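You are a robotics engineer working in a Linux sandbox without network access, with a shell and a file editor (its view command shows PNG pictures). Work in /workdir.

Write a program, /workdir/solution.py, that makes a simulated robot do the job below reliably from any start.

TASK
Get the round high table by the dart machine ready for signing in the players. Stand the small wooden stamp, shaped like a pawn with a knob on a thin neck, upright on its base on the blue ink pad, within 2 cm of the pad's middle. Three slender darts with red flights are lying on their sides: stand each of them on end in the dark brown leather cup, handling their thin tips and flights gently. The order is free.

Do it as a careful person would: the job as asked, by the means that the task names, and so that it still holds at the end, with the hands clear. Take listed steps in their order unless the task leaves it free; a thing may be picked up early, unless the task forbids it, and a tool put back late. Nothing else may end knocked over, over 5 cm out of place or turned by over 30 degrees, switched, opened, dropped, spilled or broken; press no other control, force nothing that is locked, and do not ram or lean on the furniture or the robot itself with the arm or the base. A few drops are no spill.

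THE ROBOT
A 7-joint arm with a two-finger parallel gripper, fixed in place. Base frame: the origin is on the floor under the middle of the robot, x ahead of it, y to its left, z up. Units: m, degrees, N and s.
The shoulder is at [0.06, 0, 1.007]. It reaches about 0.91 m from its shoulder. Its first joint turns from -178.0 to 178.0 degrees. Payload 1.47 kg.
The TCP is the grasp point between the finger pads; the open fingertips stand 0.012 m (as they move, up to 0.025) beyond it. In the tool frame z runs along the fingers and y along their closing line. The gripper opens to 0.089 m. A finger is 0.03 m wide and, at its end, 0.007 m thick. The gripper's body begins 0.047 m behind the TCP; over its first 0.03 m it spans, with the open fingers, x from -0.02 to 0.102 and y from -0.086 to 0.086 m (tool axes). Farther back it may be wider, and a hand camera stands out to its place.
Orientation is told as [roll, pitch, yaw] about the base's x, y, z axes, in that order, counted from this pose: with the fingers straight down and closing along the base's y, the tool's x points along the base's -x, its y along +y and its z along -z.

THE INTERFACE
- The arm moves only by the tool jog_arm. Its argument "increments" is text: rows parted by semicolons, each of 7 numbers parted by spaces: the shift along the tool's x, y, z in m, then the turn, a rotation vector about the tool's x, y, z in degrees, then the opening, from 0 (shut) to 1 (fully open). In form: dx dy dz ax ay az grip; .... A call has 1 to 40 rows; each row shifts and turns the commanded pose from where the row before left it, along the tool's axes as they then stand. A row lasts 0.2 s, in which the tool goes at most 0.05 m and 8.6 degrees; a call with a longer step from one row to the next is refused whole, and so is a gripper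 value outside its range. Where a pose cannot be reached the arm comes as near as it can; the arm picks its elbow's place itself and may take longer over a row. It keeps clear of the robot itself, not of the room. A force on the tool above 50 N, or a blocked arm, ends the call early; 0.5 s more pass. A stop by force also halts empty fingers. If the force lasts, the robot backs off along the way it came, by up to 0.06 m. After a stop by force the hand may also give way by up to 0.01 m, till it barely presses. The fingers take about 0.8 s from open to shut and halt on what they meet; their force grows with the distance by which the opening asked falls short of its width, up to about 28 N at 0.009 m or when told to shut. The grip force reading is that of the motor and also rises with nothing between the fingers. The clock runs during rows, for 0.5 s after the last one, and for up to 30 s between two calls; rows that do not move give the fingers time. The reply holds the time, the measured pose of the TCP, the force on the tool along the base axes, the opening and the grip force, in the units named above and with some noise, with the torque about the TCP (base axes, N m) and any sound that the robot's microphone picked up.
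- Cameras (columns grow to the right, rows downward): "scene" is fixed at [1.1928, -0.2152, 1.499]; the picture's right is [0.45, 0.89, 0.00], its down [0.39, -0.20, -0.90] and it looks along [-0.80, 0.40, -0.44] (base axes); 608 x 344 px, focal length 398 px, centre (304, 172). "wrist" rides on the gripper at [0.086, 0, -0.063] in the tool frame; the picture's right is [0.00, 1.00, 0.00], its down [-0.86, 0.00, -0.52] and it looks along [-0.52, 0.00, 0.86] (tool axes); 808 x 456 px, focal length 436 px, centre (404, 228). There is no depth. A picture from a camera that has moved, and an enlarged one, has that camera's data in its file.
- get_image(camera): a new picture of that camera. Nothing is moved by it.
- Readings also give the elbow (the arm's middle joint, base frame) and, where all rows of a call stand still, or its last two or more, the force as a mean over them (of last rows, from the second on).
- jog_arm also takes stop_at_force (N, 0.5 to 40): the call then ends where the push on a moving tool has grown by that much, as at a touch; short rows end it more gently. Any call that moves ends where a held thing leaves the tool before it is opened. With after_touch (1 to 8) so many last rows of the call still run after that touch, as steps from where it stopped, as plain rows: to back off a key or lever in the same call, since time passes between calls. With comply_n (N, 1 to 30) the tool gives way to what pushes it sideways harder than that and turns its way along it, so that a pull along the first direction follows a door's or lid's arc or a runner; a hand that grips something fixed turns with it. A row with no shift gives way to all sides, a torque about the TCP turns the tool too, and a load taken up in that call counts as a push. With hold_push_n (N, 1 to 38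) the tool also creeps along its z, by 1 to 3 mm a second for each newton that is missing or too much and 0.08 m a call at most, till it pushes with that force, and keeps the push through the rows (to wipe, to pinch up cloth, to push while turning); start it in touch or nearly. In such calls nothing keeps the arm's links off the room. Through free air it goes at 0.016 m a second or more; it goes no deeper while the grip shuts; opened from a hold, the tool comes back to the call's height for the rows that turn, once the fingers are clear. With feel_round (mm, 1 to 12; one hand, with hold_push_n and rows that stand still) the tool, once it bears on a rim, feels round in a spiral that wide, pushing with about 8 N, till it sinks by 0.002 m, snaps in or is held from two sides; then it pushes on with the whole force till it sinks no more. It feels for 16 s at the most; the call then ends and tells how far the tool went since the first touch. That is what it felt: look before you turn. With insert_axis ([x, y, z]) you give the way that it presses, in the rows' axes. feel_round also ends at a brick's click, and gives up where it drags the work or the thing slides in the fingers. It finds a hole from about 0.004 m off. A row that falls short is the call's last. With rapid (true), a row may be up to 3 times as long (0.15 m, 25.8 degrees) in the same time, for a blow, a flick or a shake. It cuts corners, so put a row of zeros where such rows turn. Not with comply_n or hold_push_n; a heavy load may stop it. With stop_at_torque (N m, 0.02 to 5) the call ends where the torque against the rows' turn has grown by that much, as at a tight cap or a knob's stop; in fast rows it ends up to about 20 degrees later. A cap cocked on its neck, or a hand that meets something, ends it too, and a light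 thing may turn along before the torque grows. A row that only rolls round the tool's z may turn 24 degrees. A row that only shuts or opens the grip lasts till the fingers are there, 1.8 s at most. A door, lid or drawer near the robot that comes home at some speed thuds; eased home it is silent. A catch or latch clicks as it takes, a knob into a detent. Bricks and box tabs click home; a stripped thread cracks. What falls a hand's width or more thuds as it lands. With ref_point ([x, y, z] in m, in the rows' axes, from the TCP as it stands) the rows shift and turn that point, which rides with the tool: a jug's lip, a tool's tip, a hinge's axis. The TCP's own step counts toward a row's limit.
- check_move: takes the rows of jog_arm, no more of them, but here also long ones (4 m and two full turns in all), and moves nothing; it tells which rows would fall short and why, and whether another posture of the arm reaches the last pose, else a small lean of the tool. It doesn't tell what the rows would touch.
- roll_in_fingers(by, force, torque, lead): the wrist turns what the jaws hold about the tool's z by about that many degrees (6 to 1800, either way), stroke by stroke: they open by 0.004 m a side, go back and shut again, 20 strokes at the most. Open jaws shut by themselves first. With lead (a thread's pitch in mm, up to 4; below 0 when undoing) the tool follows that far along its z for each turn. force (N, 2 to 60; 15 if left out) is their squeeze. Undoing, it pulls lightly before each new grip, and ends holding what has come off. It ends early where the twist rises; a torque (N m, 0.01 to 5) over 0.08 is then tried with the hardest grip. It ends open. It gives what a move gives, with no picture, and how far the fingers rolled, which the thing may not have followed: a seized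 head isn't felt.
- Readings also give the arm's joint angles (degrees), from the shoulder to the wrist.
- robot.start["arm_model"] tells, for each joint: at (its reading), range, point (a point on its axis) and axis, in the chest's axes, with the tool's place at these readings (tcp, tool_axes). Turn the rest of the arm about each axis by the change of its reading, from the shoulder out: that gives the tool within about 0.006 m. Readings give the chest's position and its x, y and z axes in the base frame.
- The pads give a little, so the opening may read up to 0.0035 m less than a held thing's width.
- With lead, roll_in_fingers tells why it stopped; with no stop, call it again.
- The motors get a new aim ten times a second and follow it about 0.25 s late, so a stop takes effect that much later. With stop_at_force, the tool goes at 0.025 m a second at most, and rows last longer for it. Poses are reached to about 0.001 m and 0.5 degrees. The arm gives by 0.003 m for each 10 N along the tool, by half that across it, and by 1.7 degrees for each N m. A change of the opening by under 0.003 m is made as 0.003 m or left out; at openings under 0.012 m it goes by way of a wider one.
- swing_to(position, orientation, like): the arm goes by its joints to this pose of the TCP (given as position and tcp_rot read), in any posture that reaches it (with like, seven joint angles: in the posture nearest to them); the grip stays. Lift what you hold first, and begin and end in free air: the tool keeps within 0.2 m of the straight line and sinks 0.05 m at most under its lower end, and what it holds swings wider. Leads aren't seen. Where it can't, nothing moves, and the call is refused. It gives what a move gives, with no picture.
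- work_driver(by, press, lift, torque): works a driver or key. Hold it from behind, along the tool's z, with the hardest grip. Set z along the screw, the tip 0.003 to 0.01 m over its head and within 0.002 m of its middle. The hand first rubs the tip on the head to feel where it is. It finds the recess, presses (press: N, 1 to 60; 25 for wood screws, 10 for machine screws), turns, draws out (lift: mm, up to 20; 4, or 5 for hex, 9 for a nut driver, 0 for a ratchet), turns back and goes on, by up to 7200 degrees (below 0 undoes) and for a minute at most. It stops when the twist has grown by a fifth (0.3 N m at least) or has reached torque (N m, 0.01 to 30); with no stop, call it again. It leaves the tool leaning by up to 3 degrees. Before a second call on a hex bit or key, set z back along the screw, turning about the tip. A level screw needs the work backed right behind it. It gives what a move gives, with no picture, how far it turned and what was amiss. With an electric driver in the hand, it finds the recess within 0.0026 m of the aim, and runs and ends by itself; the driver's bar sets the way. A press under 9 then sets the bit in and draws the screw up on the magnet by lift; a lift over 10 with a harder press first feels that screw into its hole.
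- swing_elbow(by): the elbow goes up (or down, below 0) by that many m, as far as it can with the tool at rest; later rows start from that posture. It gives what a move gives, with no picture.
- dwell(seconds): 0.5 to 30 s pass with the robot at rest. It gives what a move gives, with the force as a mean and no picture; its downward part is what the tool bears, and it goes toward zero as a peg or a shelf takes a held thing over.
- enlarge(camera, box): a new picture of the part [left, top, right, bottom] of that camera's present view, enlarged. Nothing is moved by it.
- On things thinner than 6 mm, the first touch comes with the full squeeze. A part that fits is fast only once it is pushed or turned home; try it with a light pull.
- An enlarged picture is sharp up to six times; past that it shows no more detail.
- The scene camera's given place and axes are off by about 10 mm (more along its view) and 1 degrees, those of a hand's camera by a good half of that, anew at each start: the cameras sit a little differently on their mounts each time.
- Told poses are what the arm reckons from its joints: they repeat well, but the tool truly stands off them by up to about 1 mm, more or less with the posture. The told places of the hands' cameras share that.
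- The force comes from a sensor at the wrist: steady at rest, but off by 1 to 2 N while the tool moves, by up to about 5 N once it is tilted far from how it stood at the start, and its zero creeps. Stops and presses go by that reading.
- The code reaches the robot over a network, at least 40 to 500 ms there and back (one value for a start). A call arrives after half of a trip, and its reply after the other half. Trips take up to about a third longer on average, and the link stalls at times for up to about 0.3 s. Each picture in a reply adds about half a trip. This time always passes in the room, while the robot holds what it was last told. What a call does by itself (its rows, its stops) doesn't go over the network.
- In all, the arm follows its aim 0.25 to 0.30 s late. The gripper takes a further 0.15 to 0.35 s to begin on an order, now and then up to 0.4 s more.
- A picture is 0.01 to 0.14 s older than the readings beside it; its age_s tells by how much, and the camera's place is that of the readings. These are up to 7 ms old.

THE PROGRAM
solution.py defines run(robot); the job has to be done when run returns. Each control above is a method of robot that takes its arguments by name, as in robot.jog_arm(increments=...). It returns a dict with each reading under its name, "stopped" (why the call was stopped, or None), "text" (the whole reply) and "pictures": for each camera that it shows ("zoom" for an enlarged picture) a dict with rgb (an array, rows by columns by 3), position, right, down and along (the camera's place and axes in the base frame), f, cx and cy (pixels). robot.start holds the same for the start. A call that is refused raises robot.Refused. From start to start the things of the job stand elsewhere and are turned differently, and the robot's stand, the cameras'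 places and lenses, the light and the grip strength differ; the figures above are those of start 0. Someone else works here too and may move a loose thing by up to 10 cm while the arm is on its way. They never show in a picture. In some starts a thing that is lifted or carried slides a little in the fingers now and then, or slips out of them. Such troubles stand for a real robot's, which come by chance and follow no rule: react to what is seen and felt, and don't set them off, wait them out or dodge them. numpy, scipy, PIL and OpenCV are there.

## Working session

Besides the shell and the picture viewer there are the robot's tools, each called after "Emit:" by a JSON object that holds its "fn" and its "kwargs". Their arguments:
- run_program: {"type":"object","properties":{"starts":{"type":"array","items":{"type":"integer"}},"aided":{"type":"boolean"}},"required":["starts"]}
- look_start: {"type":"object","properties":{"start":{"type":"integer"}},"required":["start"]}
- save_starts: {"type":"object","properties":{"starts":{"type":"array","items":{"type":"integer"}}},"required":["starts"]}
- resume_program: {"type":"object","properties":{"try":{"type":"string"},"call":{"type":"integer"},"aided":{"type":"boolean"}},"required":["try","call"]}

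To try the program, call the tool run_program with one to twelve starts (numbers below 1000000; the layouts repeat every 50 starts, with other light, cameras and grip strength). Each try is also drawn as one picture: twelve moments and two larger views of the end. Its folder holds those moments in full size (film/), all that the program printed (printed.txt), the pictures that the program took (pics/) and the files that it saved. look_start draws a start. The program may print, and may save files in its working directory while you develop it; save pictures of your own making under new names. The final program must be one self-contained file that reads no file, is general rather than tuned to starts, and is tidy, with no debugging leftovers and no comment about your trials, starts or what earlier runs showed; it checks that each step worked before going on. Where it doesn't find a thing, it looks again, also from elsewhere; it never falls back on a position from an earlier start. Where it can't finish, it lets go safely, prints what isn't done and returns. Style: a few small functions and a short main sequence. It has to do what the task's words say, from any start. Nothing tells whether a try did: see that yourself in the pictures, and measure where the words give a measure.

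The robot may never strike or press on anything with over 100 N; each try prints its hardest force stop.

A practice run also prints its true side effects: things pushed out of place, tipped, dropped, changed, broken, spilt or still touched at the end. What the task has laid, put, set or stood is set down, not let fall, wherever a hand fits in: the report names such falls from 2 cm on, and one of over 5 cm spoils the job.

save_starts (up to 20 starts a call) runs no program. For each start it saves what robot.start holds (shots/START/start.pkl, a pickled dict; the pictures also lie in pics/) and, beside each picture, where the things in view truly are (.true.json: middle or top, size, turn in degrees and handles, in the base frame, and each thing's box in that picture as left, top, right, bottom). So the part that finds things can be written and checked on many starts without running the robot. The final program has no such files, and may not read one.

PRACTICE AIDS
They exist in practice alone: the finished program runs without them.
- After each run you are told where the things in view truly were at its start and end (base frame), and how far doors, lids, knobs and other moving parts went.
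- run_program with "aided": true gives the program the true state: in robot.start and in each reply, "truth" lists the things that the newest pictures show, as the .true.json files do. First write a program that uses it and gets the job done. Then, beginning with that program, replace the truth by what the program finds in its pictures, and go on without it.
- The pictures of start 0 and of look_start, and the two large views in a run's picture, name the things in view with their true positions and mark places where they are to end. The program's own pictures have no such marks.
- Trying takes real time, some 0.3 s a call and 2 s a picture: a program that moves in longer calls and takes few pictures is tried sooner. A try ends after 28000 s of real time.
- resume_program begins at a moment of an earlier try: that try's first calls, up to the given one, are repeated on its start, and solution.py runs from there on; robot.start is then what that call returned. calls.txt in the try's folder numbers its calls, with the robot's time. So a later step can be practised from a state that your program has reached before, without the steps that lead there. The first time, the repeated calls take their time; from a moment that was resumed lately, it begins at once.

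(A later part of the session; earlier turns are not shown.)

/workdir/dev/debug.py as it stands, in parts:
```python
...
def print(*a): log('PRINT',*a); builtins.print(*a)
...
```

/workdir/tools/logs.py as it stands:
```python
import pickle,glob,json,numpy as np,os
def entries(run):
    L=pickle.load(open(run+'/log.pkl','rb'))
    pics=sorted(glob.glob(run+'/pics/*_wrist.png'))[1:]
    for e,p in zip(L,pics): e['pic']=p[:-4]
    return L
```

```bash
cd /workdir && cat dev/p5_job.py; cat dev/debug.py
```

```text
# ---------------------------------------------------------------- taking a thing

SPARE = 0.004  # room that every planned pose keeps


def low_corner(rot):
    """From the TCP to the lowest corner of the fingers, on their middle plane."""
    return FINGER_END * rot[..., 2] - FINGER_HALF * np.sign(rot[..., 2:, 0].round(3)) * rot[..., 0]


def approach(arm, position, rot, wide, narrow):
    """Stages on the way to a grip: high and near, both with a free view of the thing, just above it, and there."""
    near = position + 0.04 * UP - 0.08 * rot[..., 2] * [1, 1, 0]
    high = near + 0.11 * UP + 0.05 * inward(arm, position)
    return [(high, rot, wide), (near, rot, wide), (position + 0.012 * UP, rot, narrow), (position, rot, narrow)]


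def cheapest(cost, spare):
    """Index of the cheapest way that has room, wider room counting for it; None if there is none."""
    cost = np.where(spare > SPARE, cost - 400 * spare.clip(0, 0.02), np.inf)
    return cost.argmin() if np.isfinite(cost.min()) else None


def close_in(arm, eye, table, thing, pose, wide, narrow):
    """Comes down to just above a grip, measuring the thing twice on the way. `pose` gives the grip for the thing."""
    high = approach(arm, *pose(), wide, narrow)[0]
    arm.travel(arm.model.solve(high[0][None], high[1][None])[0][0], table.posts())
    arm.jaws(wide)
    for stage in (1, 2):
        eye.confirm(table, thing)
        stages = approach(arm, *(part[None] for part in pose()), wide, narrow)[stage:]
        if arm.model.rate(stages, table.posts(thing))[1][0] < -0.002:
            raise Trouble("something is in the hand's way")
        arm.move(stages[0][0][0], stages[0][1][0], stages[0][2])


def lift(arm, table, thing, points):
    """Lifts a gripped thing, which is covered by these points, and notes where it came from."""
    position, rot = arm.aim
    table.things.remove(thing)
    arm.load, arm.taken = (points - position) @ rot, (arm.posture, position, rot)
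    arm.move(position + 0.025 * UP + 0.01 * inward(arm, position), step=0.008)


def put_back(arm, table):
    """Sets the held thing down where it was taken."""
    q, position, rot = arm.taken
    arm.travel(arm.model.refine(q[None], position[None] + 0.025 * UP, rot[None])[0][0], table.posts())
    arm.feel(position - 0.01 * UP, rot)
    arm.let_go(arm.reading["opening"] + 0.014)


# ---------------------------------------------------------------- the stamp

ROUND_KNOB, OVER_PAD = 0.06, 0.035  # the opening; the height from which the stamp is lowered by feel


def stamp_pose(stamp):
    """The middle of the stamp's sole, and its axes: x along the base, z toward the knob."""
    if stamp.shape == "stamp":
        return stamp.place, stamp.axes
    return stamp.place + STAMP_BASE[1][1] * UP, turn(UP, stamp.yaw + 90) @ turn(heading(0), 90)


def knob_pose(stamp, rot):
    """Poses with the knob well between the fingers, which stay above what the stamp rests on."""
    sole, axes = stamp_pose(stamp)
    knob, corner = sole + KNOB_HEIGHT * axes[:, 2], low_corner(rot)
    toward_corner = np.maximum(-0.2, 1 + (knob[2] - stamp.place[2] - 0.003) / corner[..., 2:])
    return knob - toward_corner * corner, rot


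def pad_ways(arm, table, stamp, position, rot):
    """For a stamp taken in this pose: the ways to stand it on the pad, their postures with the pad in view, the cheapest."""
    askew, (sole, axes) = np.arange(0, 360, 15.0), stamp_pose(stamp)
    load = (sole + box_points(*STAMP_BASE) @ axes.T - position) @ rot
    motion = turn(UP, table.pad.yaw + askew) @ axes.T
    goal, rot = table.pad.place + PAD_HEIGHT * UP + motion @ (position - sole), motion @ rot
    above = goal + OVER_PAD * UP
    spots = goal, goal - 0.05 * rot[..., 2], above, above - 0.04 * rot[..., 0] * [1, 1, 0]
    q, spare = arm.model.rate([(spot, rot, ROUND_KNOB) for spot in spots], table.posts(stamp, table.pad), load)
    return above, q, cheapest(0.3 * np.abs(wrapped(askew, 180)) + 8 * np.abs(q - arm.posture).sum(1), spare)


def knob_grip(arm, table):
    """Tool axes in which the knob can be taken and the stamp then stood on the pad."""
    stamp, neck = table.stamp, stamp_pose(table.stamp)[1][:, 2]
    azimuth, slant = np.array(list(product(stamp.yaw + np.arange(0.0, 360, 15), (0.0, 15, 30, 45, 55)))).T
    rot = slanted(azimuth, slant)
    q, spare = arm.model.rate(approach(arm, *knob_pose(stamp, rot), FULL_OPENING, ROUND_KNOB), table.posts(stamp))
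    askew = np.abs(rot[:, :, 1] @ neck)
    spare[askew > 0.3] = -1  # a finger would meet the neck
    cost = 0.3 * np.abs(slant - 15) + 4 * np.abs(q[:, 6]) + 40 * (rot[:, :, 2] @ neck > -0.6) + 60 * askew
    while (best := cheapest(cost, spare)) is not None:
        if pad_ways(arm, table, stamp, *knob_pose(stamp, rot[best]))[2] is not None:
            return rot[best]
        spare[best] = -1
    return None


def take_stamp(arm, eye, table, stamp, rot):
    close_in(arm, eye, table, stamp, lambda: knob_pose(stamp, rot), FULL_OPENING, ROUND_KNOB)
    arm.feel(*knob_pose(stamp, rot))
    if not 0.02 < arm.jaws(0.0) < 0.034:
        arm.jaws(ROUND_KNOB)
        raise Trouble("the fingers missed the stamp's knob")
    sole, axes = stamp_pose(stamp)
    lift(arm, table, stamp, sole + box_points(*STAMP_BASE) @ axes.T)


def set_stamp_on_pad(arm, eye, table, stamp):
    pad, place = table.pad, table.pad.place
    above, q, best = pad_ways(arm, table, stamp, *arm.taken[1:])
    if best is None:
        raise Trouble("the pad is out of reach")
    arm.travel(q[best], table.posts())
    eye.confirm(table, pad)
    arm.move(above[best] + pad.place - place, step=0.012)
    if not arm.feel(arm.aim[0] - (OVER_PAD + 0.018) * UP, force=2.5):
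        raise Trouble("the stamp met no pad")
    arm.let_go(ROUND_KNOB)
    table.things.append(Thing("stamp", pad.place + PAD_HEIGHT * UP, pad.yaw))
    arm.draw_back(0.05)


def move_stamp(arm, eye, table):
    """Stands the stamp on the pad, if that is to do and can be done; tells whether it was."""
    stamp = table.stamp
    if None in (stamp, table.pad) or table.stamp_stands() or (rot := knob_grip(arm, table)) is None:
        return False
    take_stamp(arm, eye, table, stamp, rot)
    set_stamp_on_pad(arm, eye, table, stamp)
    return True


# ---------------------------------------------------------------- the darts

ON_SHAFT, ON_BARREL = 0.074, 0.030  # where the fingers' low corner meets a dart
LEAN = 12.0  # of a dart that is let go in the cup, away from the hand


def dart_pose(place, yaw, along, facing, slant):
    """Poses with the fingers on the table, astride a dart. They face its flight (0) or its tip (180), or nearly so."""
    rot = slanted(yaw + facing, slant)
    return place + np.asarray(along)[..., None] * heading(yaw) - low_corner(rot), rot


def astride(facing):
    """Opening that takes in a dart which lies this much askew."""
    return NARROW + 0.035 * np.abs(np.tan(np.radians(facing)))


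def choose_dart_grip(arm, table, dart, alongs, skews, ends, slants):
    """The grip (place along the dart, facing, slant) with the least skew that has room; None if none has."""
    for skew in skews:
        along, facing, slant = np.array(list(product(alongs, {end + way * skew for end in ends for way in (1, -1)}, slants)), float).T
        stages = approach(arm, *dart_pose(dart.place, dart.yaw, along, facing, slant), max(LOOKING, astride(skew)), astride(skew))
        q, spare = arm.model.rate(stages, table.posts(dart))
        best = cheapest(1000 * np.abs(along - alongs[0]) + 0.2 * np.abs(slant - slants[0]) + 4 * np.abs(q[:, 6]), spare)
        if best is not None:
            return along[best], facing[best], slant[best]
    return None


def cup_grip(arm, table, dart):
    """A grip on the shaft with the fingers slanted toward the tip: only so do they fit into the cup's mouth."""
    return choose_dart_grip(arm, table, dart, [ON_SHAFT], [0], [180], [50, 45])


def any_grip(arm, table, dart):
    """A grip on the barrel. Fingers that come askew turn the dart as they shut."""
    return choose_dart_grip(arm, table, dart, [ON_BARREL, 0.012, 0.062], [0, 10, 20, 30, 45], [0, 180], [20, 8, 30, 40, 50, 60])


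def tight_grip(arm, table, dart):
    """For a dart close beside something: a grip at either end of barrel and shaft, with the hand leaning either way."""
    return choose_dart_grip(arm, table, dart, [0.005, 0.078, ON_BARREL], [0, 15, 30, 45, 55], [0, 180], [20, 40, 60, -15, -30])


def take_dart(arm, eye, table, dart, grip):
    """Returns the grip as it is once the fingers have squared the dart."""
    along, facing, slant = grip
    close_in(arm, eye, table, dart, lambda: dart_pose(dart.place, dart.yaw, *grip), max(LOOKING, astride(facing)), astride(facing))
    if not arm.feel(arm.aim[0] - 0.032 * UP):
        raise Trouble("the fingers met no table")
    if arm.opening > 0.03:  # the fingertips go forward as they shut
        arm.move(arm.aim[0] + 0.002 * UP)
    if not 0.002 < arm.jaws(0.0) < 0.012:
        arm.jaws(NARROW)
        raise Trouble("the fingers missed the dart")
    skew = wrapped(facing, 180)
    axis = dart.at(along) + np.outer(np.linspace(0, DART_END, 9) - along, heading(dart.yaw + skew))
    axis[:, 2] = arm.position[2] + low_corner(arm.rot)[2] + DART_AXIS
    lift(arm, table, dart, axis)
    return along, facing - skew, slant


def free_spot(arm, table, grip):
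    """Where to lay a held dart so that it is easily taken for the cup: the posture above that spot, and the dart there."""
    middles = level_grid(table.middle, TABLE_RADIUS, 0.03).reshape(-1, 3)
    middles, yaws = np.repeat(middles, 18, 0), np.tile(np.arange(0, 360, 20.0), len(middles))
    places = middles - 0.05 * heading(yaws)
    outline = places[:, None] + np.linspace(TIP, DART_END, 9)[:, None] * heading(yaws)[:, None]
    posts = table.posts()
    free = (level_distance(outline, table.middle).max(1) < TABLE_RADIUS - 0.04) & (gap_to(posts[1:], outline) > 0.03)
    cost = level_distance(middles, arm.position) + 0.002 * np.abs(wrapped(yaws - bearing(inward(arm, middles))))
    order = np.flatnonzero(free)[cost[free].argsort()]
    for next_grip in ((ON_SHAFT, 180, 50), (ON_BARREL, 0, 8)):  # the second takes one more laying
        for some in np.array_split(order, len(order) // 100 + 1):
            position, rot = dart_pose(places[some], yaws[some], *grip)
            q, spare = arm.model.rate([(position, rot, NARROW), (position + 0.025 * UP, rot, NARROW)], posts)
            for nudge in (-0.015, 0.015):
                if (spare > 0.012).any():
                    again = dart_pose(places[some] + nudge * inward(arm, places[some]), yaws[some], *next_grip)
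                    spare = np.minimum(spare, arm.model.rate(approach(arm, *again, LOOKING, NARROW), posts)[1])
            if (good := spare > 0.012).any():
                return q[good.argmax()], Thing("dart", places[some][good.argmax()], yaws[some][good.argmax()])
    raise Trouble("there is no free spot to lay the dart on")


def lay_dart_anew(arm, table, grip):
    q, laid = free_spot(arm, table, grip)
    arm.travel(q, table.posts())
    arm.feel(arm.aim[0] - 0.035 * UP)
    arm.let_go(NARROW)
    table.things.append(laid)
    arm.move(arm.aim[0] + 0.025 * UP)


def cup_stages(table, load, azimuth):
    """Stages that bring a held dart into the cup from each azimuth, how far ahead it ends and how high off the floor."""
    ahead, front, axis = heading(azimuth), load[0], unit(load[-1] - load[0])
    forward, aside = ahead @ table.flights.T, np.abs(heading(azimuth + 90) @ table.flights.T)
    in_lane = (aside < FLIGHT_HALF + 0.003) | (forward < -0.020)
    reach = np.minimum(0.021, np.where(in_lane, forward, 1).min(1, initial=1) - 0.007)
    foot = reach - (CUP_HEIGHT - CUP_FLOOR) * np.tan(np.radians(LEAN))
    upright = np.degrees(np.arctan2(-axis[0], -axis[2]))

    def pose(along, height, lean):
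        rot = slanted(azimuth + 180, lean - upright)
        return table.cup.place + np.multiply(along, ahead.T).T + np.multiply.outer(height, UP) - rot @ front, rot

    position, rot = pose(foot, CUP_FLOOR, LEAN)
    near_rim = table.cup.place + CUP_HEIGHT * UP - (CUP_INSIDE - 0.0025) * ahead
    overlap = FINGER_HALF + 0.002 - np.einsum("ni,ni->n", near_rim - position, rot[:, :, 0])
    gap = np.maximum(0.001, overlap / -rot[:, 2, 0])
    poses = [pose(-0.04, CUP_HEIGHT + 0.055, LEAN), pose(foot - 0.002, CUP_HEIGHT + 0.025, LEAN),
             pose(foot - 0.002, CUP_FLOOR + gap + 0.045, LEAN - 6), pose(foot, CUP_FLOOR + gap, LEAN)]
    return [(*p, NARROW) for p in poses], reach, gap


def choose_cup_side(arm, table):
    """The azimuth from which a held dart gets deepest into the cup, past the flights that stand there."""
    azimuth = np.arange(0.0, 360, 6)
    stages, reach, gap = cup_stages(table, arm.load, azimuth)
    q, spare = arm.model.rate(stages, table.posts(table.cup))
    usable = spare > 2 * SPARE
    cost = 4000 * gap - 2000 * reach + np.abs(q - arm.posture).sum(1)
    if len(table.flights) == 0:  # the first two lean 84 degrees apart, if they can, and the last goes between them
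        cost += 30 * ~np.any([np.roll(usable, way * 7) & np.roll(usable, way * 14) for way in (1, -1)], axis=0)
    elif table.darts:
        apart = wrapped(azimuth - bearing(table.flights.mean(0)))
        between = np.round((azimuth - apart / 2) / 6).astype(int) % len(azimuth)
        cost += 0.5 * np.abs(np.abs(apart) - 84) + 15 * ~usable[between]
    best = cheapest(cost, np.where(gap < 0.03, spare, -1))
    if best is None:
        raise Trouble("the hand cannot get a dart into the cup")
    return azimuth[best:best + 1]


def leave_cup(arm):
    """Lets the dart lean onto the wall and opens the fingers only as far as there is room for them."""
    arm.let_go(0.012)
    position, rot = arm.aim
    arm.move(position - 0.03 * rot[:, 2], step=0.008)
    arm.move(position - 0.05 * rot[:, 2] + 0.005 * UP, opening=0.04, step=0.005)
    arm.glide(position - 0.10 * rot[:, 2] + 0.03 * UP, opening=FULL_OPENING)


def stand_dart_in_cup(arm, eye, table):
    def stage(index):
        position, rot, _ = cup_stages(table, arm.load, azimuth)[0][index]
        return position[0], rot[0]

    azimuth = choose_cup_side(arm, table)
    arm.travel(arm.model.solve(*(part[None] for part in stage(0)))[0][0], table.posts())
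    eye.confirm(table, table.cup)
    arm.move(*stage(1))
    eye.confirm(table, table.cup)
    if arm.feel(*stage(2), force=4.0, step=0.005):
        arm.move(*stage(1))
        raise Trouble("the dart met something at the cup's mouth")
    table.in_cup += 1
    table.flights = np.vstack([table.flights, 0.03 * heading(azimuth)])
    try:
        arm.feel(*stage(3), force=1.5)
    finally:
        leave_cup(arm)


def move_a_dart(arm, eye, table, darts):
    """Puts one of these darts in the cup, or else lays one so that it can be taken for the cup; tells whether it could."""
    darts = sorted(darts, key=lambda dart: level_distance(dart.place, arm.model.shoulder))
    for choose, dart in product((cup_grip, any_grip, tight_grip), darts):
        if table.cup and (grip := choose(arm, table, dart)):
            grip = take_dart(arm, eye, table, dart, grip)
            stand_dart_in_cup(arm, eye, table) if choose is cup_grip else lay_dart_anew(arm, table, grip)
            return True
    return False


# ---------------------------------------------------------------- the job

MOST_STEPS = 30


def next_step(arm, eye, table):
    """First the darts that the stamp on the pad or darts in the cup would shut in, then the stamp, then the other darts."""
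    goals = [thing.place for thing in (table.pad, table.cup) if thing]
    close = [dart for dart in table.darts if any(level_distance(goal, dart.at(ON_BARREL)) < 0.11 for goal in goals)]
    return move_a_dart(arm, eye, table, close) or move_stamp(arm, eye, table) or move_a_dart(arm, eye, table, table.darts)


def get_clear(arm, table):
    """Ends a step that went wrong with nothing in the hand, and the hand clear of the table."""
    with suppress(Trouble):
        if arm.load is not None:
            put_back(arm, table)
    with suppress(Trouble):
        arm.glide(arm.aim[0] + 0.05 * UP + 0.02 * inward(arm, arm.position))


def left_to_do(table):
    darts = max(DARTS - table.in_cup, len(table.darts))
    return ["the stamp does not stand on the pad"] * (not table.stamp_stands()) + [f"{darts} of the darts not in the cup"] * (darts > 0)


def run(robot):
    arm = Arm(robot)
    eye, table = Eye(arm), Table(find_table(map(View.of, robot.start["pictures"].values()), HIGH_TABLE))
    idle = 0
    for _ in range(MOST_STEPS):
        try:
            if not eye.mount.any():
                eye.calibrate(table)
            eye.survey(table)
            if not left_to_do(table):
                break
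            idle = 0 if next_step(arm, eye, table) else idle + 1
            if idle == 2:
                break
        except (Trouble, robot.Refused) as trouble:
            print(f"Starting the step anew: {trouble}.")
            get_clear(arm, table)
    print("Not done: " + "; ".join(left_to_do(table)) if left_to_do(table) else "Done.")


# ================================================================ debugging harness
import pickle, builtins, time
_log=open('log.txt','w',buffering=1); _L=[]; _S={}
def log(*a): builtins.print(*a,file=_log)
def print(*a): log('PRINT',*a); builtins.print(*a)
def _truth(tr):
    out=[]
    for t in tr or []:
        c=np.array(t['centre']); c[2]=t['foot_top_z'][0]; k=t['name'].split()[-1]
        if k=='dart': c=c-0.0615*heading(t['yaw'])
        out.append((Thing(k,c,t['yaw']),t))
    return out
class Spy:
    def __init__(s,r): s._r=r; s.start=r.start; s.Refused=r.Refused; s.n=0
    def __getattr__(s,n):
        def f(**kw):
            s.n+=1
            try: l=getattr(s._r,n)(**kw)
            except s.Refused as e: log('      REFUSED',n,str(e)[:150]); raise
            if n=='get_image':
                _S['truth']=l.get('truth'); arm=_S['arm']
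                _L.append(dict(tag='look',call=s.n,reading={k:v for k,v in l.items() if k not in('pictures','text')},arm={k:v for k,v in arm.reading.items() if k not in('pictures','text')},load=arm.load,mount=_S['eye'].mount,middle=_S.get('middle')))
                pickle.dump(_L,open('log.pkl','wb')); log('   pic',len(_L)-1,'call',s.n)
            if n in('jog_arm','swing_to'):
                s.line=f"{s.n} {n[:3]} t{l['time']} {l['position']} F{l['force']} o{l['opening']} q{np.round(l['joint angles']).astype(int).tolist()} {(l['stopped'] or '')[:60]}"
                s.line+=''.join(' '+x[:60] for x in l['text'].split('\n') if 'sound' in x or 'heard' in x or 'short' in x)
            return l
        return f
def _wrap(owner,name,before=None,after=None):
    g=globals(); old=g[name] if owner is None else getattr(owner,name)
    def f(*a,**k):
        if before: before(*a,**k)
        r=old(*a,**k)
        if after: after(r,*a,**k)
        return r
    g.__setitem__(name,f) if owner is None else setattr(owner,name,f)
def _note(s,reading,position,rot):
    p=np.array(reading['position']); log('     ',s.robot.line,'err',np.round(1000*(p-position),1))
_wrap(Arm,'note',_note)
_wrap(Arm,'__init__',lambda s,r:_S.__setitem__('arm',s)); _wrap(Eye,'__init__',lambda s,r:_S.__setitem__('eye',s))
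def _seen(r,kind,view,table):
    _S['middle']=table.middle.copy()
    if _S.get('cal') or not r: return
    parts=[]
    for th in r:
        c=th.mark; ts=[t for t,_ in _truth(_S.get('truth')) if t.kind==th.kind]
        txt='%s[%.3f %.3f %.0f d%.2f]'%(th.shape,*th.place[:2],th.yaw,th.doubt)
        if ts:
            t=min(ts,key=lambda t:level_distance(t.mark,c)); e=level_distance(t.mark,c)*1000
            txt+='e%.1f'%e+('!!' if e>6 else '')
        parts.append(txt)
    log('    seen',' '.join(parts))
_wrap(None,'seek',None,_seen)
def _conf(r,s,t,th):
    ts=[x for x,_ in _truth(_S.get('truth')) if x.kind==th.kind]
    log('    confirm',th.shape,th.place.round(3),round(th.yaw),'d%.2f'%th.doubt,'e%.1f'%(1000*min([level_distance(x.mark,th.mark) for x in ts]+[9])))
_wrap(Eye,'confirm',None,_conf)
def _cal(r,s,table): _S['cal']=False; log('CAL',(s.mount[:3]*1000).round(1),np.degrees(s.mount[3:]).round(2),table.middle.round(4))
_wrap(Eye,'calibrate',lambda *a:_S.__setitem__('cal',True),_cal)
_wrap(Eye,'survey',lambda *a:log('SURVEY'),lambda r,s,t:log('TABLE',[x.shape for x in t.things],'in_cup',t.in_cup,'flights',len(t.flights),'stands',t.stamp_stands(),'cpu %.0f'%time.process_time()))
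_wrap(None,'take_dart',lambda a,e,t,d,g:log('TAKE DART',d.place.round(3),round(d.yaw),np.round(g,3)))
_wrap(None,'take_stamp',lambda a,e,t,s,r:log('TAKE STAMP',s.place.round(3),s.shape,r[:,2].round(2)))
_wrap(None,'choose_cup_side',None,lambda r,a,t:log('CUP SIDE',r,[x.round(4) for x in cup_stages(t,a.load,r)[1:]]))
for _n in ('lay_dart_anew','set_stamp_on_pad','put_back','leave_cup'): _wrap(None,_n,lambda *a,_n=_n:log(_n.upper()))
_run=run
def run(robot):
    try: _run(Spy(robot))
    except Exception:
        import traceback; log(traceback.format_exc()); raise
```

```bash
cd /workdir && cat tools/before.py; for s in 66 80; do echo == $s; grep -E "^[A-Z]|confirm|left the tool" runs/012_start$s/log.txt; tail -25 runs/012_start$s/printed.txt; done
```

```text
import sys,re; sys.path.insert(0,'/workdir/tools')
from logs import *
pat=sys.argv[1]
for run in sys.argv[2:]:
    lines=open(run+'/log.txt').read().split('\n'); L=entries(run)
    for i,l in enumerate(lines):
        if pat in l:
            j=max(k for k in range(i) if lines[k].startswith('TAKE')); print('==',run)
            pics=[]
            for x in lines[j:i+1]:
                m=re.match(r'   pic (\d+)',x)
                if m: pics.append(int(m[1]))
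                print(re.sub(r' q\[.*?\]','',x)[:150])
            for n in (pics[-1],pics[-1]+1,pics[-1]+2):
                if n<len(L): print('   truth',n,[(t['centre'],t['yaw'],t.get('tilt')) for t in L[n]['reading']['truth'] or [] if 'dart' in t['name'] and t['centre'][2]<1.04])
== 66
CAL [ 5.1 -3.8 -3.2] [-0.11  0.84  0.07] [0.664  0.24   0.9872]
SURVEY
TABLE ['pad', 'dart', 'dart', 'dart', 'stamp', 'cup'] in_cup 0 flights 0 stands False cpu 28
TAKE STAMP [0.523 0.27  0.987] stamp [ 0.22  0.13 -0.97]
    confirm stamp [0.523 0.27  0.987] 45 d0.26 e0.3
    confirm stamp [0.522 0.27  0.987] 45 d0.18 e0.6
SET_STAMP_ON_PAD
    confirm pad [0.61  0.407 0.987] 166 d0.18 e1.7
SURVEY
TABLE ['pad', 'dart', 'dart', 'dart', 'token', 'stamp', 'cup'] in_cup 0 flights 0 stands True cpu 33
TAKE DART [0.658 0.193 0.987] 32 [ 0.03  0.   20.  ]
    confirm dart [0.658 0.193 0.987] 32 d0.43 e0.8
    confirm dart [0.657 0.193 0.987] 32 d0.30 e1.3
LAY_DART_ANEW
SURVEY
TABLE ['pad', 'dart', 'dart', 'dart', 'token', 'stamp', 'cup'] in_cup 0 flights 0 stands True cpu 41
TAKE DART [0.539 0.283 0.987] 240 [7.4e-02 1.8e+02 5.0e+01]
    confirm dart [0.539 0.282 0.987] 240 d0.33 e0.5
PRINT Starting the step anew: the dart is no longer where it was.
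SURVEY
TABLE ['pad', 'dart', 'dart', 'dart', 'token', 'stamp', 'cup'] in_cup 0 flights 146 stands True cpu 48
TAKE DART [0.571 0.187 0.987] 239 [1.2e-02 3.0e+01 4.0e+01]
    confirm dart [0.571 0.188 0.987] 238 d0.35 e0.4
    confirm dart [0.571 0.188 0.987] 238 d0.32 e0.7
LAY_DART_ANEW
SURVEY
TABLE ['pad', 'dart', 'dart', 'dart', 'token', 'stamp', 'cup'] in_cup 0 flights 0 stands True cpu 56
TAKE DART [0.48  0.28  0.987] 237 [7.4e-02 1.8e+02 5.0e+01]
    confirm dart [0.479 0.28  0.987] 237 d0.31 e0.4
    confirm dart [0.479 0.28  0.987] 237 d0.18 e1.1
CUP SIDE [342.] [array([0.021]), array([0.001])]
    confirm cup [0.602 0.114 0.987] -5 d0.25 e0.1
    confirm cup [0.602 0.114 0.987] -5 d0.25 e0.1
LEAVE_CUP
SURVEY
TABLE ['pad', 'dart', 'dart', 'token', 'stamp', 'cup'] in_cup 1 flights 141 stands True cpu 63
TAKE DART [0.676 0.305 0.987] 228 [3.0e-02 1.8e+02 2.0e+01]
    confirm dart [0.676 0.305 0.987] 228 d0.30 e0.7
    confirm dart [0.676 0.305 0.987] 228 d0.30 e0.7
LAY_DART_ANEW
SURVEY
TABLE ['pad', 'dart', 'dart', 'token', 'stamp', 'cup'] in_cup 1 flights 140 stands True cpu 71
TAKE DART [0.714 0.271 0.987] 181 [7.4e-02 1.8e+02 5.0e+01]
    confirm dart [0.713 0.27  0.987] 180 d0.32 e1.0
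    confirm dart [0.713 0.27  0.987] 180 d0.18 e0.8
CUP SIDE [66.] [array([0.021]), array([0.001])]
    confirm cup [0.602 0.114 0.987] -1 d0.25 e0.2
    confirm cup [0.602 0.114 0.987] -1 d0.25 e0.2
LEAVE_CUP
SURVEY
TABLE ['pad', 'dart', 'token', 'stamp', 'cup'] in_cup 2 flights 280 stands True cpu 79
TAKE DART [0.764 0.306 0.987] 338 [3.e-02 0.e+00 4.e+01]
    confirm dart [0.764 0.307 0.987] 339 d0.40 e1.8
    confirm dart [0.764 0.306 0.987] 339 d0.27 e1.6
LAY_DART_ANEW
SURVEY
TABLE ['pad', 'dart', 'token', 'stamp', 'cup'] in_cup 2 flights 282 stands True cpu 89
TAKE DART [0.508 0.253 0.987] 241 [7.4e-02 1.8e+02 5.0e+01]
    confirm dart [0.508 0.251 0.987] 240 d0.36 e1.5
    confirm dart [0.508 0.252 0.987] 240 d0.18 e1.0
CUP SIDE [348.] [array([0.0177]), array([0.001])]
    confirm cup [0.603 0.114 0.987] 3 d0.25 e1.0
    confirm cup [0.603 0.114 0.987] 3 d0.25 e1.0
LEAVE_CUP
SURVEY
TABLE ['pad', 'token', 'stamp', 'cup'] in_cup 3 flights 346 stands True cpu 96
PRINT Done.
Starting the step anew: the dart is no longer where it was.
Done.
== 80
CAL [-2.3  3.4  1.9] [-0.81 -0.43  0.91] [0.56   0.208  0.9866]
SURVEY
TABLE ['pad', 'dart', 'dart', 'dart', 'token', 'stamp', 'cup'] in_cup 0 flights 0 stands False cpu 22
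TAKE STAMP [0.4   0.242 0.987] stamp [ 0.22  0.13 -0.97]
    confirm stamp [0.4   0.242 0.987] 45 d0.25 e0.4
    confirm stamp [0.4   0.243 0.987] 45 d0.17 e0.7
SET_STAMP_ON_PAD
    confirm pad [0.512 0.328 0.987] 103 d0.18 e1.2
SURVEY
TABLE ['pad', 'dart', 'dart', 'dart', 'token', 'stamp', 'cup'] in_cup 0 flights 0 stands True cpu 29
TAKE DART [0.451 0.102 0.987] 311 [7.4e-02 1.8e+02 5.0e+01]
    confirm dart [0.451 0.102 0.987] 311 d0.52 e1.4
PRINT Starting the step anew: the dart is no longer where it was.
SURVEY
TABLE ['pad', 'dart', 'dart', 'dart', 'token', 'stamp', 'cup'] in_cup 0 flights 0 stands True cpu 34
TAKE DART [0.39  0.055 0.987] 324 [7.4e-02 1.8e+02 5.0e+01]
    confirm dart [0.39  0.055 0.987] 324 d0.44 e0.4
    confirm dart [0.389 0.055 0.987] 324 d0.18 e1.5
CUP SIDE [198.] [array([0.021]), array([0.001])]
    confirm cup [0.356 0.076 0.987] -4 d0.25 e1.6
    confirm cup [0.356 0.076 0.987] -4 d0.25 e1.6
LEAVE_CUP
SURVEY
TABLE ['pad', 'dart', 'dart', 'token', 'stamp', 'cup'] in_cup 1 flights 125 stands True cpu 41
TAKE DART [0.504 0.119 0.987] 35 [ 0.03  0.   20.  ]
    confirm dart [0.504 0.119 0.987] 35 d0.45 e0.3
    confirm dart [0.504 0.119 0.987] 35 d0.45 e0.3
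LAY_DART_ANEW
SURVEY
TABLE ['pad', 'dart', 'dart', 'token', 'stamp', 'cup'] in_cup 1 flights 129 stands True cpu 47
TAKE DART [0.578 0.161 0.987] 160 [7.4e-02 1.8e+02 5.0e+01]
    confirm dart [0.578 0.161 0.987] 160 d0.44 e0.4
    confirm dart [0.578 0.161 0.987] 160 d0.18 e1.1
CUP SIDE [114.] [array([0.021]), array([0.001])]
    confirm cup [0.351 0.075 0.987] 4 d0.25 e3.5
    confirm cup [0.351 0.075 0.987] 4 d0.25 e3.5
LEAVE_CUP
SURVEY
TABLE ['pad', 'dart', 'token', 'stamp', 'cup'] in_cup 2 flights 239 stands True cpu 53
TAKE DART [0.604 0.018 0.987] 63 [ 0.03  0.   20.  ]
    confirm dart [0.604 0.018 0.987] 63 d0.61 e1.7
    confirm dart [0.604 0.018 0.987] 63 d0.61 e1.7
LAY_DART_ANEW
SURVEY
TABLE ['pad', 'dart', 'token', 'stamp', 'cup'] in_cup 2 flights 241 stands True cpu 60
TAKE DART [0.629 0.091 0.987] 219 [7.4e-02 1.8e+02 5.0e+01]
    confirm dart [0.628 0.092 0.987] 220 d0.31 e1.6
    confirm dart [0.627 0.092 0.987] 220 d0.18 e1.1
CUP SIDE [120.] [array([0.0188]), array([0.001])]
    confirm cup [0.349 0.076 0.987] -4 d0.25 e3.6
    confirm cup [0.349 0.076 0.987] -4 d0.25 e3.6
LEAVE_CUP
SURVEY
TABLE ['pad', 'token', 'stamp', 'cup'] in_cup 3 flights 247 stands True cpu 66
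PRINT Done.
Starting the step anew: the dart is no longer where it was.
Done.
```

```bash
cd /workdir && python3 tools/before.py 'missed the dart' runs/012_start69 runs/012_start72 runs/012_start77 2>&1 | cut -c1-220 | head -120
```

```text
== runs/012_start69
TAKE DART [0.477 0.369 0.987] 231 [3.0e-02 1.8e+02 2.0e+01]
      77 swi t130.1 [0.4079, 0.297, 1.1659] F[-0.3, 0.1, -0.1] o0.0887  err [ 0.1  0.2 -0. ]
      78 jog t132.3 [0.4074, 0.2972, 1.1659] F[-0.4, 0.1, -0.1] o0.0453  err [-0.4  0.4 -0. ]
   pic 24 call 79
    confirm dart [0.474 0.365 0.987] 230 d0.30 e1.4
      80 jog t134.2 [0.441, 0.3264, 1.056] F[-0.5, 0.0, 0.0] o0.0453  err [-0.  -0.1  0.1]
   pic 25 call 81
    confirm dart [0.474 0.365 0.987] 230 d0.30 e54.8
      82 jog t136.0 [0.4587, 0.3473, 1.0276] F[-0.3, 0.1, -0.1] o0.018  err [-0.1  0.  -0.3]
      83 jog t138.3 [0.459, 0.3471, 1.0159] F[-0.3, 0.4, 0.5] o0.018 stopped in row 9: the force on the tool changed by as much a err [ 0.2 -0.2 20. ]
      84 jog t139.5 [0.459, 0.3471, 1.0158] F[-0.2, 0.2, 0.0] o0.0  err [ 0.   0.  -0.1]
      85 jog t140.9 [0.459, 0.3471, 1.0159] F[-0.2, 0.2, 0.1] o0.018  err [0. 0. 0.]
PRINT Starting the step anew: the fingers missed the dart.
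   truth 25 [([0.407, 0.447, 0.992], -124.0, 0), ([0.389, 0.365, 0.992], -117.0, 17)]
   truth 26 [([0.407, 0.447, 0.992], -124.0, 0), ([0.389, 0.365, 0.992], -117.0, 17)]
   truth 27 [([0.407, 0.447, 0.992], -124.0, 0), ([0.389, 0.365, 0.992], -117.0, 17)]
== runs/012_start72
TAKE DART [0.295 0.216 0.989] 285 [3.e-02 0.e+00 4.e+01]
      221 swi t383.3 [0.3249, 0.1438, 1.2104] F[-0.3, -0.3, 0.1] o0.0889  err [0.3 0.4 0.1]
      222 swi t385.1 [0.2873, 0.1764, 1.1889] F[-0.7, -0.1, 0.3] o0.0889  err [ 0.3  0.  -0.2]
      223 swi t386.9 [0.2492, 0.21, 1.1679] F[-1.1, -0.1, 0.7] o0.0889  err [-0.3  0.6 -0. ]
      224 jog t388.7 [0.2496, 0.2099, 1.168] F[-1.1, 0.0, 0.9] o0.0449  err [0.1 0.5 0.1]
   pic 59 call 225
    confirm dart [0.295 0.216 0.989] 285 d0.54 e33.4
      226 jog t390.9 [0.289, 0.2406, 1.0578] F[-1.1, 0.2, 0.7] o0.0449  err [ 0.3  0.3 -0.1]
   pic 60 call 227
    confirm dart [0.295 0.216 0.989] 285 d0.54 e33.4
      228 jog t392.6 [0.3018, 0.1905, 1.0293] F[-1.0, -0.2, 0.6] o0.0179  err [-0.  -0.1 -0.6]
      229 jog t395.2 [0.302, 0.1914, 1.0167] F[-1.3, -0.4, 1.5] o0.0179 stopped in row 9: the force on the tool changed by as much a err [ 0.2  0.8 18
      230 jog t396.5 [0.302, 0.1914, 1.0167] F[-1.1, -0.2, 0.7] o0.0  err [0. 0. 0.]
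      231 jog t398.1 [0.302, 0.1914, 1.0167] F[-1.2, -0.2, 0.8] o0.0179  err [0. 0. 0.]
PRINT Starting the step anew: the fingers missed the dart.
   truth 60 []
   truth 61 []
   truth 62 []
== runs/012_start77
TAKE DART [0.619 0.261 0.983] 340 [ 0.03  0.   20.  ]
      120 swi t241.7 [0.5821, 0.2374, 1.1611] F[0.2, 0.6, -0.5] o0.0888  err [ 0.2 -0.7 -0.4]
      121 jog t244.1 [0.5817, 0.2377, 1.1615] F[0.2, 0.5, -0.5] o0.0451  err [-0.2 -0.4  0. ]
   pic 35 call 122
    confirm dart [0.619 0.261 0.983] 340 d0.49 e1.4
      123 jog t246.8 [0.6282, 0.2568, 1.052] F[0.2, 0.5, -0.4] o0.0451  err [ 0.1 -0.6  0.5]
   pic 36 call 124
    confirm dart [0.62  0.26  0.983] 340 d0.40 e2.0
      125 jog t249.4 [0.6541, 0.2464, 1.0236] F[0.1, 0.6, -0.5] o0.0181  err [ 0.2 -0.6  0.1]
      126 jog t251.8 [0.6539, 0.2468, 1.015] F[0.0, 0.2, 0.1] o0.0181 stopped in row 7: the force on the tool changed by as much a err [-0.  -0.2 23.5
      127 jog t253.6 [0.6539, 0.2468, 1.015] F[0.1, 0.4, -0.5] o0.0  err [0. 0. 0.]
      128 jog t255.2 [0.6539, 0.2468, 1.015] F[0.1, 0.3, -0.4] o0.0181  err [0. 0. 0.]
PRINT Starting the step anew: the fingers missed the dart.
   truth 36 [([0.678, 0.24, 0.992], -20.0, 0)]
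   truth 37 [([0.644, 0.179, 0.992], 3.0, 17)]
   truth 38 [([0.644, 0.179, 0.992], 3.0, 17)]
```

```bash
cd /workdir && cat tools/logs.py && python3 - <<'E'
import sys; sys.path.insert(0,'tools')
from logs import *
for s in (66,80):
    L=entries('runs/012_start%d'%s); last=None
    for i,e in enumerate(L):
        for t in e['reading']['truth'] or []:
            if 'cup' in t['name']:
                c=(t['centre'],t['yaw'])
                if c!=last: print(s,i,e['call'],e['reading'].get('time'),c); last=c
E
```

```text
import pickle,glob,json,numpy as np,os
def entries(run):
    L=pickle.load(open(run+'/log.pkl','rb'))
    pics=sorted(glob.glob(run+'/pics/*_wrist.png'))[1:]
    for e,p in zip(L,pics): e['pic']=p[:-4]
    return L
66 0 4 None ([0.588, 0.111, 1.032], -66.0)
66 30 113 None ([0.602, 0.114, 1.032], -58.0)
80 0 4 None ([0.355, 0.075, 1.032], 46.0)
80 24 84 None ([0.354, 0.076, 1.032], 47.0)
80 40 150 None ([0.353, 0.076, 1.032], 46.0)
80 54 208 None ([0.352, 0.075, 1.032], 46.0)
```

```bash
cd /workdir && awk '/TAKE DART \[0.571/,/TAKE DART \[0.48 /' runs/012_start66/log.txt | sed -E 's/ q\[[^]]*\]//' | cut -c1-200; python3 - <<'E'
import sys; sys.path.insert(0,'tools')
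from logs import *
L=entries('runs/012_start66')
for i in range(20,33):
    print(i,L[i]['call'],L[i]['pic'],[(t['name'].split()[-1],t['centre'],t['yaw'],t.get('tilt')) for t in L[i]['reading']['truth'] or [] if 'dart' in t['name'] or 'cup' in t['name']])
E
```

```text
TAKE DART [0.571 0.187 0.987] 239 [1.2e-02 3.0e+01 4.0e+01]
      93 swi t173.3 [0.5369, 0.1389, 1.209] F[-0.1, 0.2, 0.1] o0.0883  err [ 0.1 -0.2  0.5]
      94 swi t175.0 [0.5283, 0.1778, 1.1875] F[0.3, 1.0, -0.1] o0.0883  err [0.5 0.7 0.1]
      95 swi t177.4 [0.5184, 0.2146, 1.1672] F[0.3, 0.3, -0.2] o0.0883  err [-0.4 -0.5  1. ]
      96 jog t179.6 [0.5189, 0.2156, 1.1658] F[0.1, 0.1, 0.0] o0.0444  err [ 0.1  0.5 -0.4]
   pic 28 call 97
    confirm dart [0.571 0.188 0.987] 238 d0.35 e0.4
      98 jog t181.6 [0.5668, 0.2318, 1.0568] F[0.5, 0.3, 0.5] o0.0444  err [ 0.4 -0.7  0.6]
   pic 29 call 99
    confirm dart [0.571 0.188 0.987] 238 d0.32 e0.7
      100 jog t183.2 [0.5638, 0.1812, 1.0277] F[-0.1, 0.5, 0.0] o0.0384  err [-0.9 -0.  -0.5]
      101 jog t185.7 [0.564, 0.1812, 1.0153] F[0.0, 0.2, 0.8] o0.0384 stopped in row 9: the force on the tool changed by as much a err [-0.7 -0.  19.1]
      102 jog t186.6 [0.5641, 0.1814, 1.0174] F[0.0, 0.2, 0.2] o0.0384  err [0.1 0.2 0.1]
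      103 jog t188.1 [0.564, 0.1812, 1.0185] F[0.3, 0.2, 2.6] o0.0092  err [0.  0.  1.2]
      104 jog t189.6 [0.5555, 0.1783, 1.0427] F[0.1, 0.3, -0.2] o0.0092  err [0.9 0.5 0.4]
LAY_DART_ANEW
      105 swi t191.6 [0.4744, 0.2762, 1.0418] F[0.2, 0.2, 0.2] o0.0092  err [-0.3  0.3  0.6]
      106 jog t195.2 [0.4746, 0.2758, 1.0186] F[0.3, 0.0, 0.7] o0.0092 stopped in row 14: the force on the tool changed by as much  err [-0.1 -0.1 12.4]
      107 jog t196.4 [0.4746, 0.2758, 1.0186] F[0.3, 0.1, 0.2] o0.0175  err [0. 0. 0.]
      108 jog t197.5 [0.4747, 0.2752, 1.0428] F[0.4, -0.1, -0.3] o0.0175  err [ 0.1 -0.6 -0.8]
SURVEY
      109 swi t199.4 [0.4848, 0.2422, 1.1384] F[0.3, 0.2, -0.1] o0.0175  err [-0.1 -0.1 -0. ]
      110 swi t201.3 [0.4955, 0.2093, 1.2341] F[0.1, 0.2, 0.0] o0.0175  err [ 0.5 -0.2  0.5]
      111 swi t203.2 [0.5053, 0.1762, 1.3281] F[0.0, 0.0, -0.1] o0.0175  err [ 0.3 -0.6 -0.7]
      112 jog t205.1 [0.5049, 0.1761, 1.3289] F[-0.2, 0.3, 0.0] o0.0888  err [-0.1 -0.7  0.1]
   pic 30 call 113
    seen cup[0.600 0.114 -2 d0.38]e2.1
    seen pad[0.611 0.407 165 d0.63]e1.3 pad[0.611 0.407 165 d0.61]e1.4
    seen dart[0.677 0.305 228 d0.45]e0.9 dart[0.480 0.280 237 d0.49]e0.7
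    seen stamp[0.611 0.408 48 d0.61]e0.6
      114 swi t208.8 [0.6922, 0.2511, 1.3166] F[-0.2, 0.2, 0.5] o0.0888  err [ 0.1 -0.1  0.1]
   pic 31 call 115
    seen dart[0.677 0.306 229 d0.48]e1.7 dart[0.764 0.306 339 d0.51]e1.6
    seen token[0.693 0.472 5 d0.61]e1.3
      116 swi t212.2 [0.577, 0.3834, 1.1737] F[0.2, 0.1, -0.4] o0.0888  err [-0.5  0.3 -0.1]
   pic 32 call 117
    seen pad[0.610 0.408 166 d0.28]e1.7 pad[0.610 0.408 166 d0.28]e1.8
    seen stamp[0.611 0.408 46 d0.25]e0.4 stamp[0.611 0.408 46 d0.25]e0.5
    seen token[0.692 0.473 5 d0.34]e0.4
      118 swi t215.7 [0.5598, 0.1031, 1.2291] F[0.4, -0.3, 0.2] o0.0888  err [ 0.1 -2.   0.3]
   pic 33 call 119
    seen cup[0.602 0.114 -5 d0.25]e0.1
    seen dart[0.675 0.305 228 d0.40]e1.5
TABLE ['pad', 'dart', 'dart', 'dart', 'token', 'stamp', 'cup'] in_cup 0 flights 0 stands True cpu 56
TAKE DART [0.48  0.28  0.987] 237 [7.4e-02 1.8e+02 5.0e+01]
20 73 runs/012_start66/pics/091_wrist [('dart', [0.635, 0.26, 0.992], -132.0, 0), ('cup', [0.588, 0.111, 1.032], -66.0, 0), ('dart', [0.508, 0.229, 0.992], -120.0, 0), ('dart', [0.823, 0.284, 0.992], -21.0, 0)]
21 75 runs/012_start66/pics/093_wrist [('dart', [0.635, 0.26, 0.992], -132.0, 0), ('cup', [0.588, 0.111, 1.032], -66.0, 0), ('dart', [0.508, 0.229, 0.992], -120.0, 0), ('dart', [0.823, 0.284, 0.992], -21.0, 0)]
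22 79 runs/012_start66/pics/098_wrist [('dart', [0.635, 0.26, 0.992], -132.0, 0), ('cup', [0.588, 0.111, 1.032], -66.0, 0), ('dart', [0.508, 0.229, 0.992], -120.0, 0), ('dart', [0.823, 0.284, 0.992], -21.0, 0)]
23 81 runs/012_start66/pics/100_wrist [('dart', [0.635, 0.26, 0.992], -132.0, 0), ('cup', [0.588, 0.111, 1.032], -66.0, 0), ('dart', [0.527, 0.173, 0.992], -121.0, 8), ('dart', [0.823, 0.284, 0.992], -21.0, 0)]
24 86 runs/012_start66/pics/106_wrist [('dart', [0.635, 0.26, 0.992], -132.0, 0), ('cup', [0.588, 0.111, 1.032], -66.0, 0), ('dart', [0.539, 0.135, 0.992], -122.0, 17), ('dart', [0.823, 0.284, 0.992], -21.0, 0)]
25 88 runs/012_start66/pics/108_wrist [('dart', [0.635, 0.26, 0.992], -132.0, 0), ('cup', [0.588, 0.111, 1.032], -66.0, 0), ('dart', [0.539, 0.135, 0.992], -122.0, 17), ('dart', [0.823, 0.284, 0.992], -21.0, 0)]
26 90 runs/012_start66/pics/111_wrist [('dart', [0.635, 0.26, 0.992], -132.0, 0), ('cup', [0.588, 0.111, 1.032], -66.0, 0), ('dart', [0.539, 0.135, 0.992], -122.0, 17), ('dart', [0.823, 0.284, 0.992], -21.0, 0)]
27 92 runs/012_start66/pics/113_wrist [('dart', [0.635, 0.26, 0.992], -132.0, 0), ('cup', [0.588, 0.111, 1.032], -66.0, 0), ('dart', [0.539, 0.135, 0.992], -122.0, 17), ('dart', [0.823, 0.284, 0.992], -21.0, 0)]
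28 97 runs/012_start66/pics/119_wrist [('dart', [0.635, 0.26, 0.992], -132.0, 0), ('cup', [0.588, 0.111, 1.032], -66.0, 0), ('dart', [0.539, 0.135, 0.992], -122.0, 17), ('dart', [0.823, 0.284, 0.992], -21.0, 0)]
29 99 runs/012_start66/pics/121_wrist [('dart', [0.635, 0.26, 0.992], -132.0, 0), ('cup', [0.588, 0.111, 1.032], -66.0, 0), ('dart', [0.539, 0.135, 0.992], -122.0, 17), ('dart', [0.823, 0.284, 0.992], -21.0, 0)]
30 113 runs/012_start66/pics/137_wrist [('dart', [0.635, 0.26, 0.992], -132.0, 0), ('cup', [0.602, 0.114, 1.032], -58.0, 0), ('dart', [0.446, 0.229, 0.992], -123.0, 17), ('dart', [0.823, 0.284, 0.992], -21.0, 0)]
31 115 runs/012_start66/pics/140_wrist [('dart', [0.635, 0.26, 0.992], -132.0, 0), ('cup', [0.602, 0.114, 1.032], -58.0, 0), ('dart', [0.446, 0.229, 0.992], -123.0, 17), ('dart', [0.823, 0.284, 0.992], -21.0, 0)]
32 117 runs/012_start66/pics/142_wrist [('dart', [0.635, 0.26, 0.992], -132.0, 0), ('cup', [0.602, 0.114, 1.032], -58.0, 0), ('dart', [0.446, 0.229, 0.992], -123.0, 17), ('dart', [0.823, 0.284, 0.992], -21.0, 0)]
```

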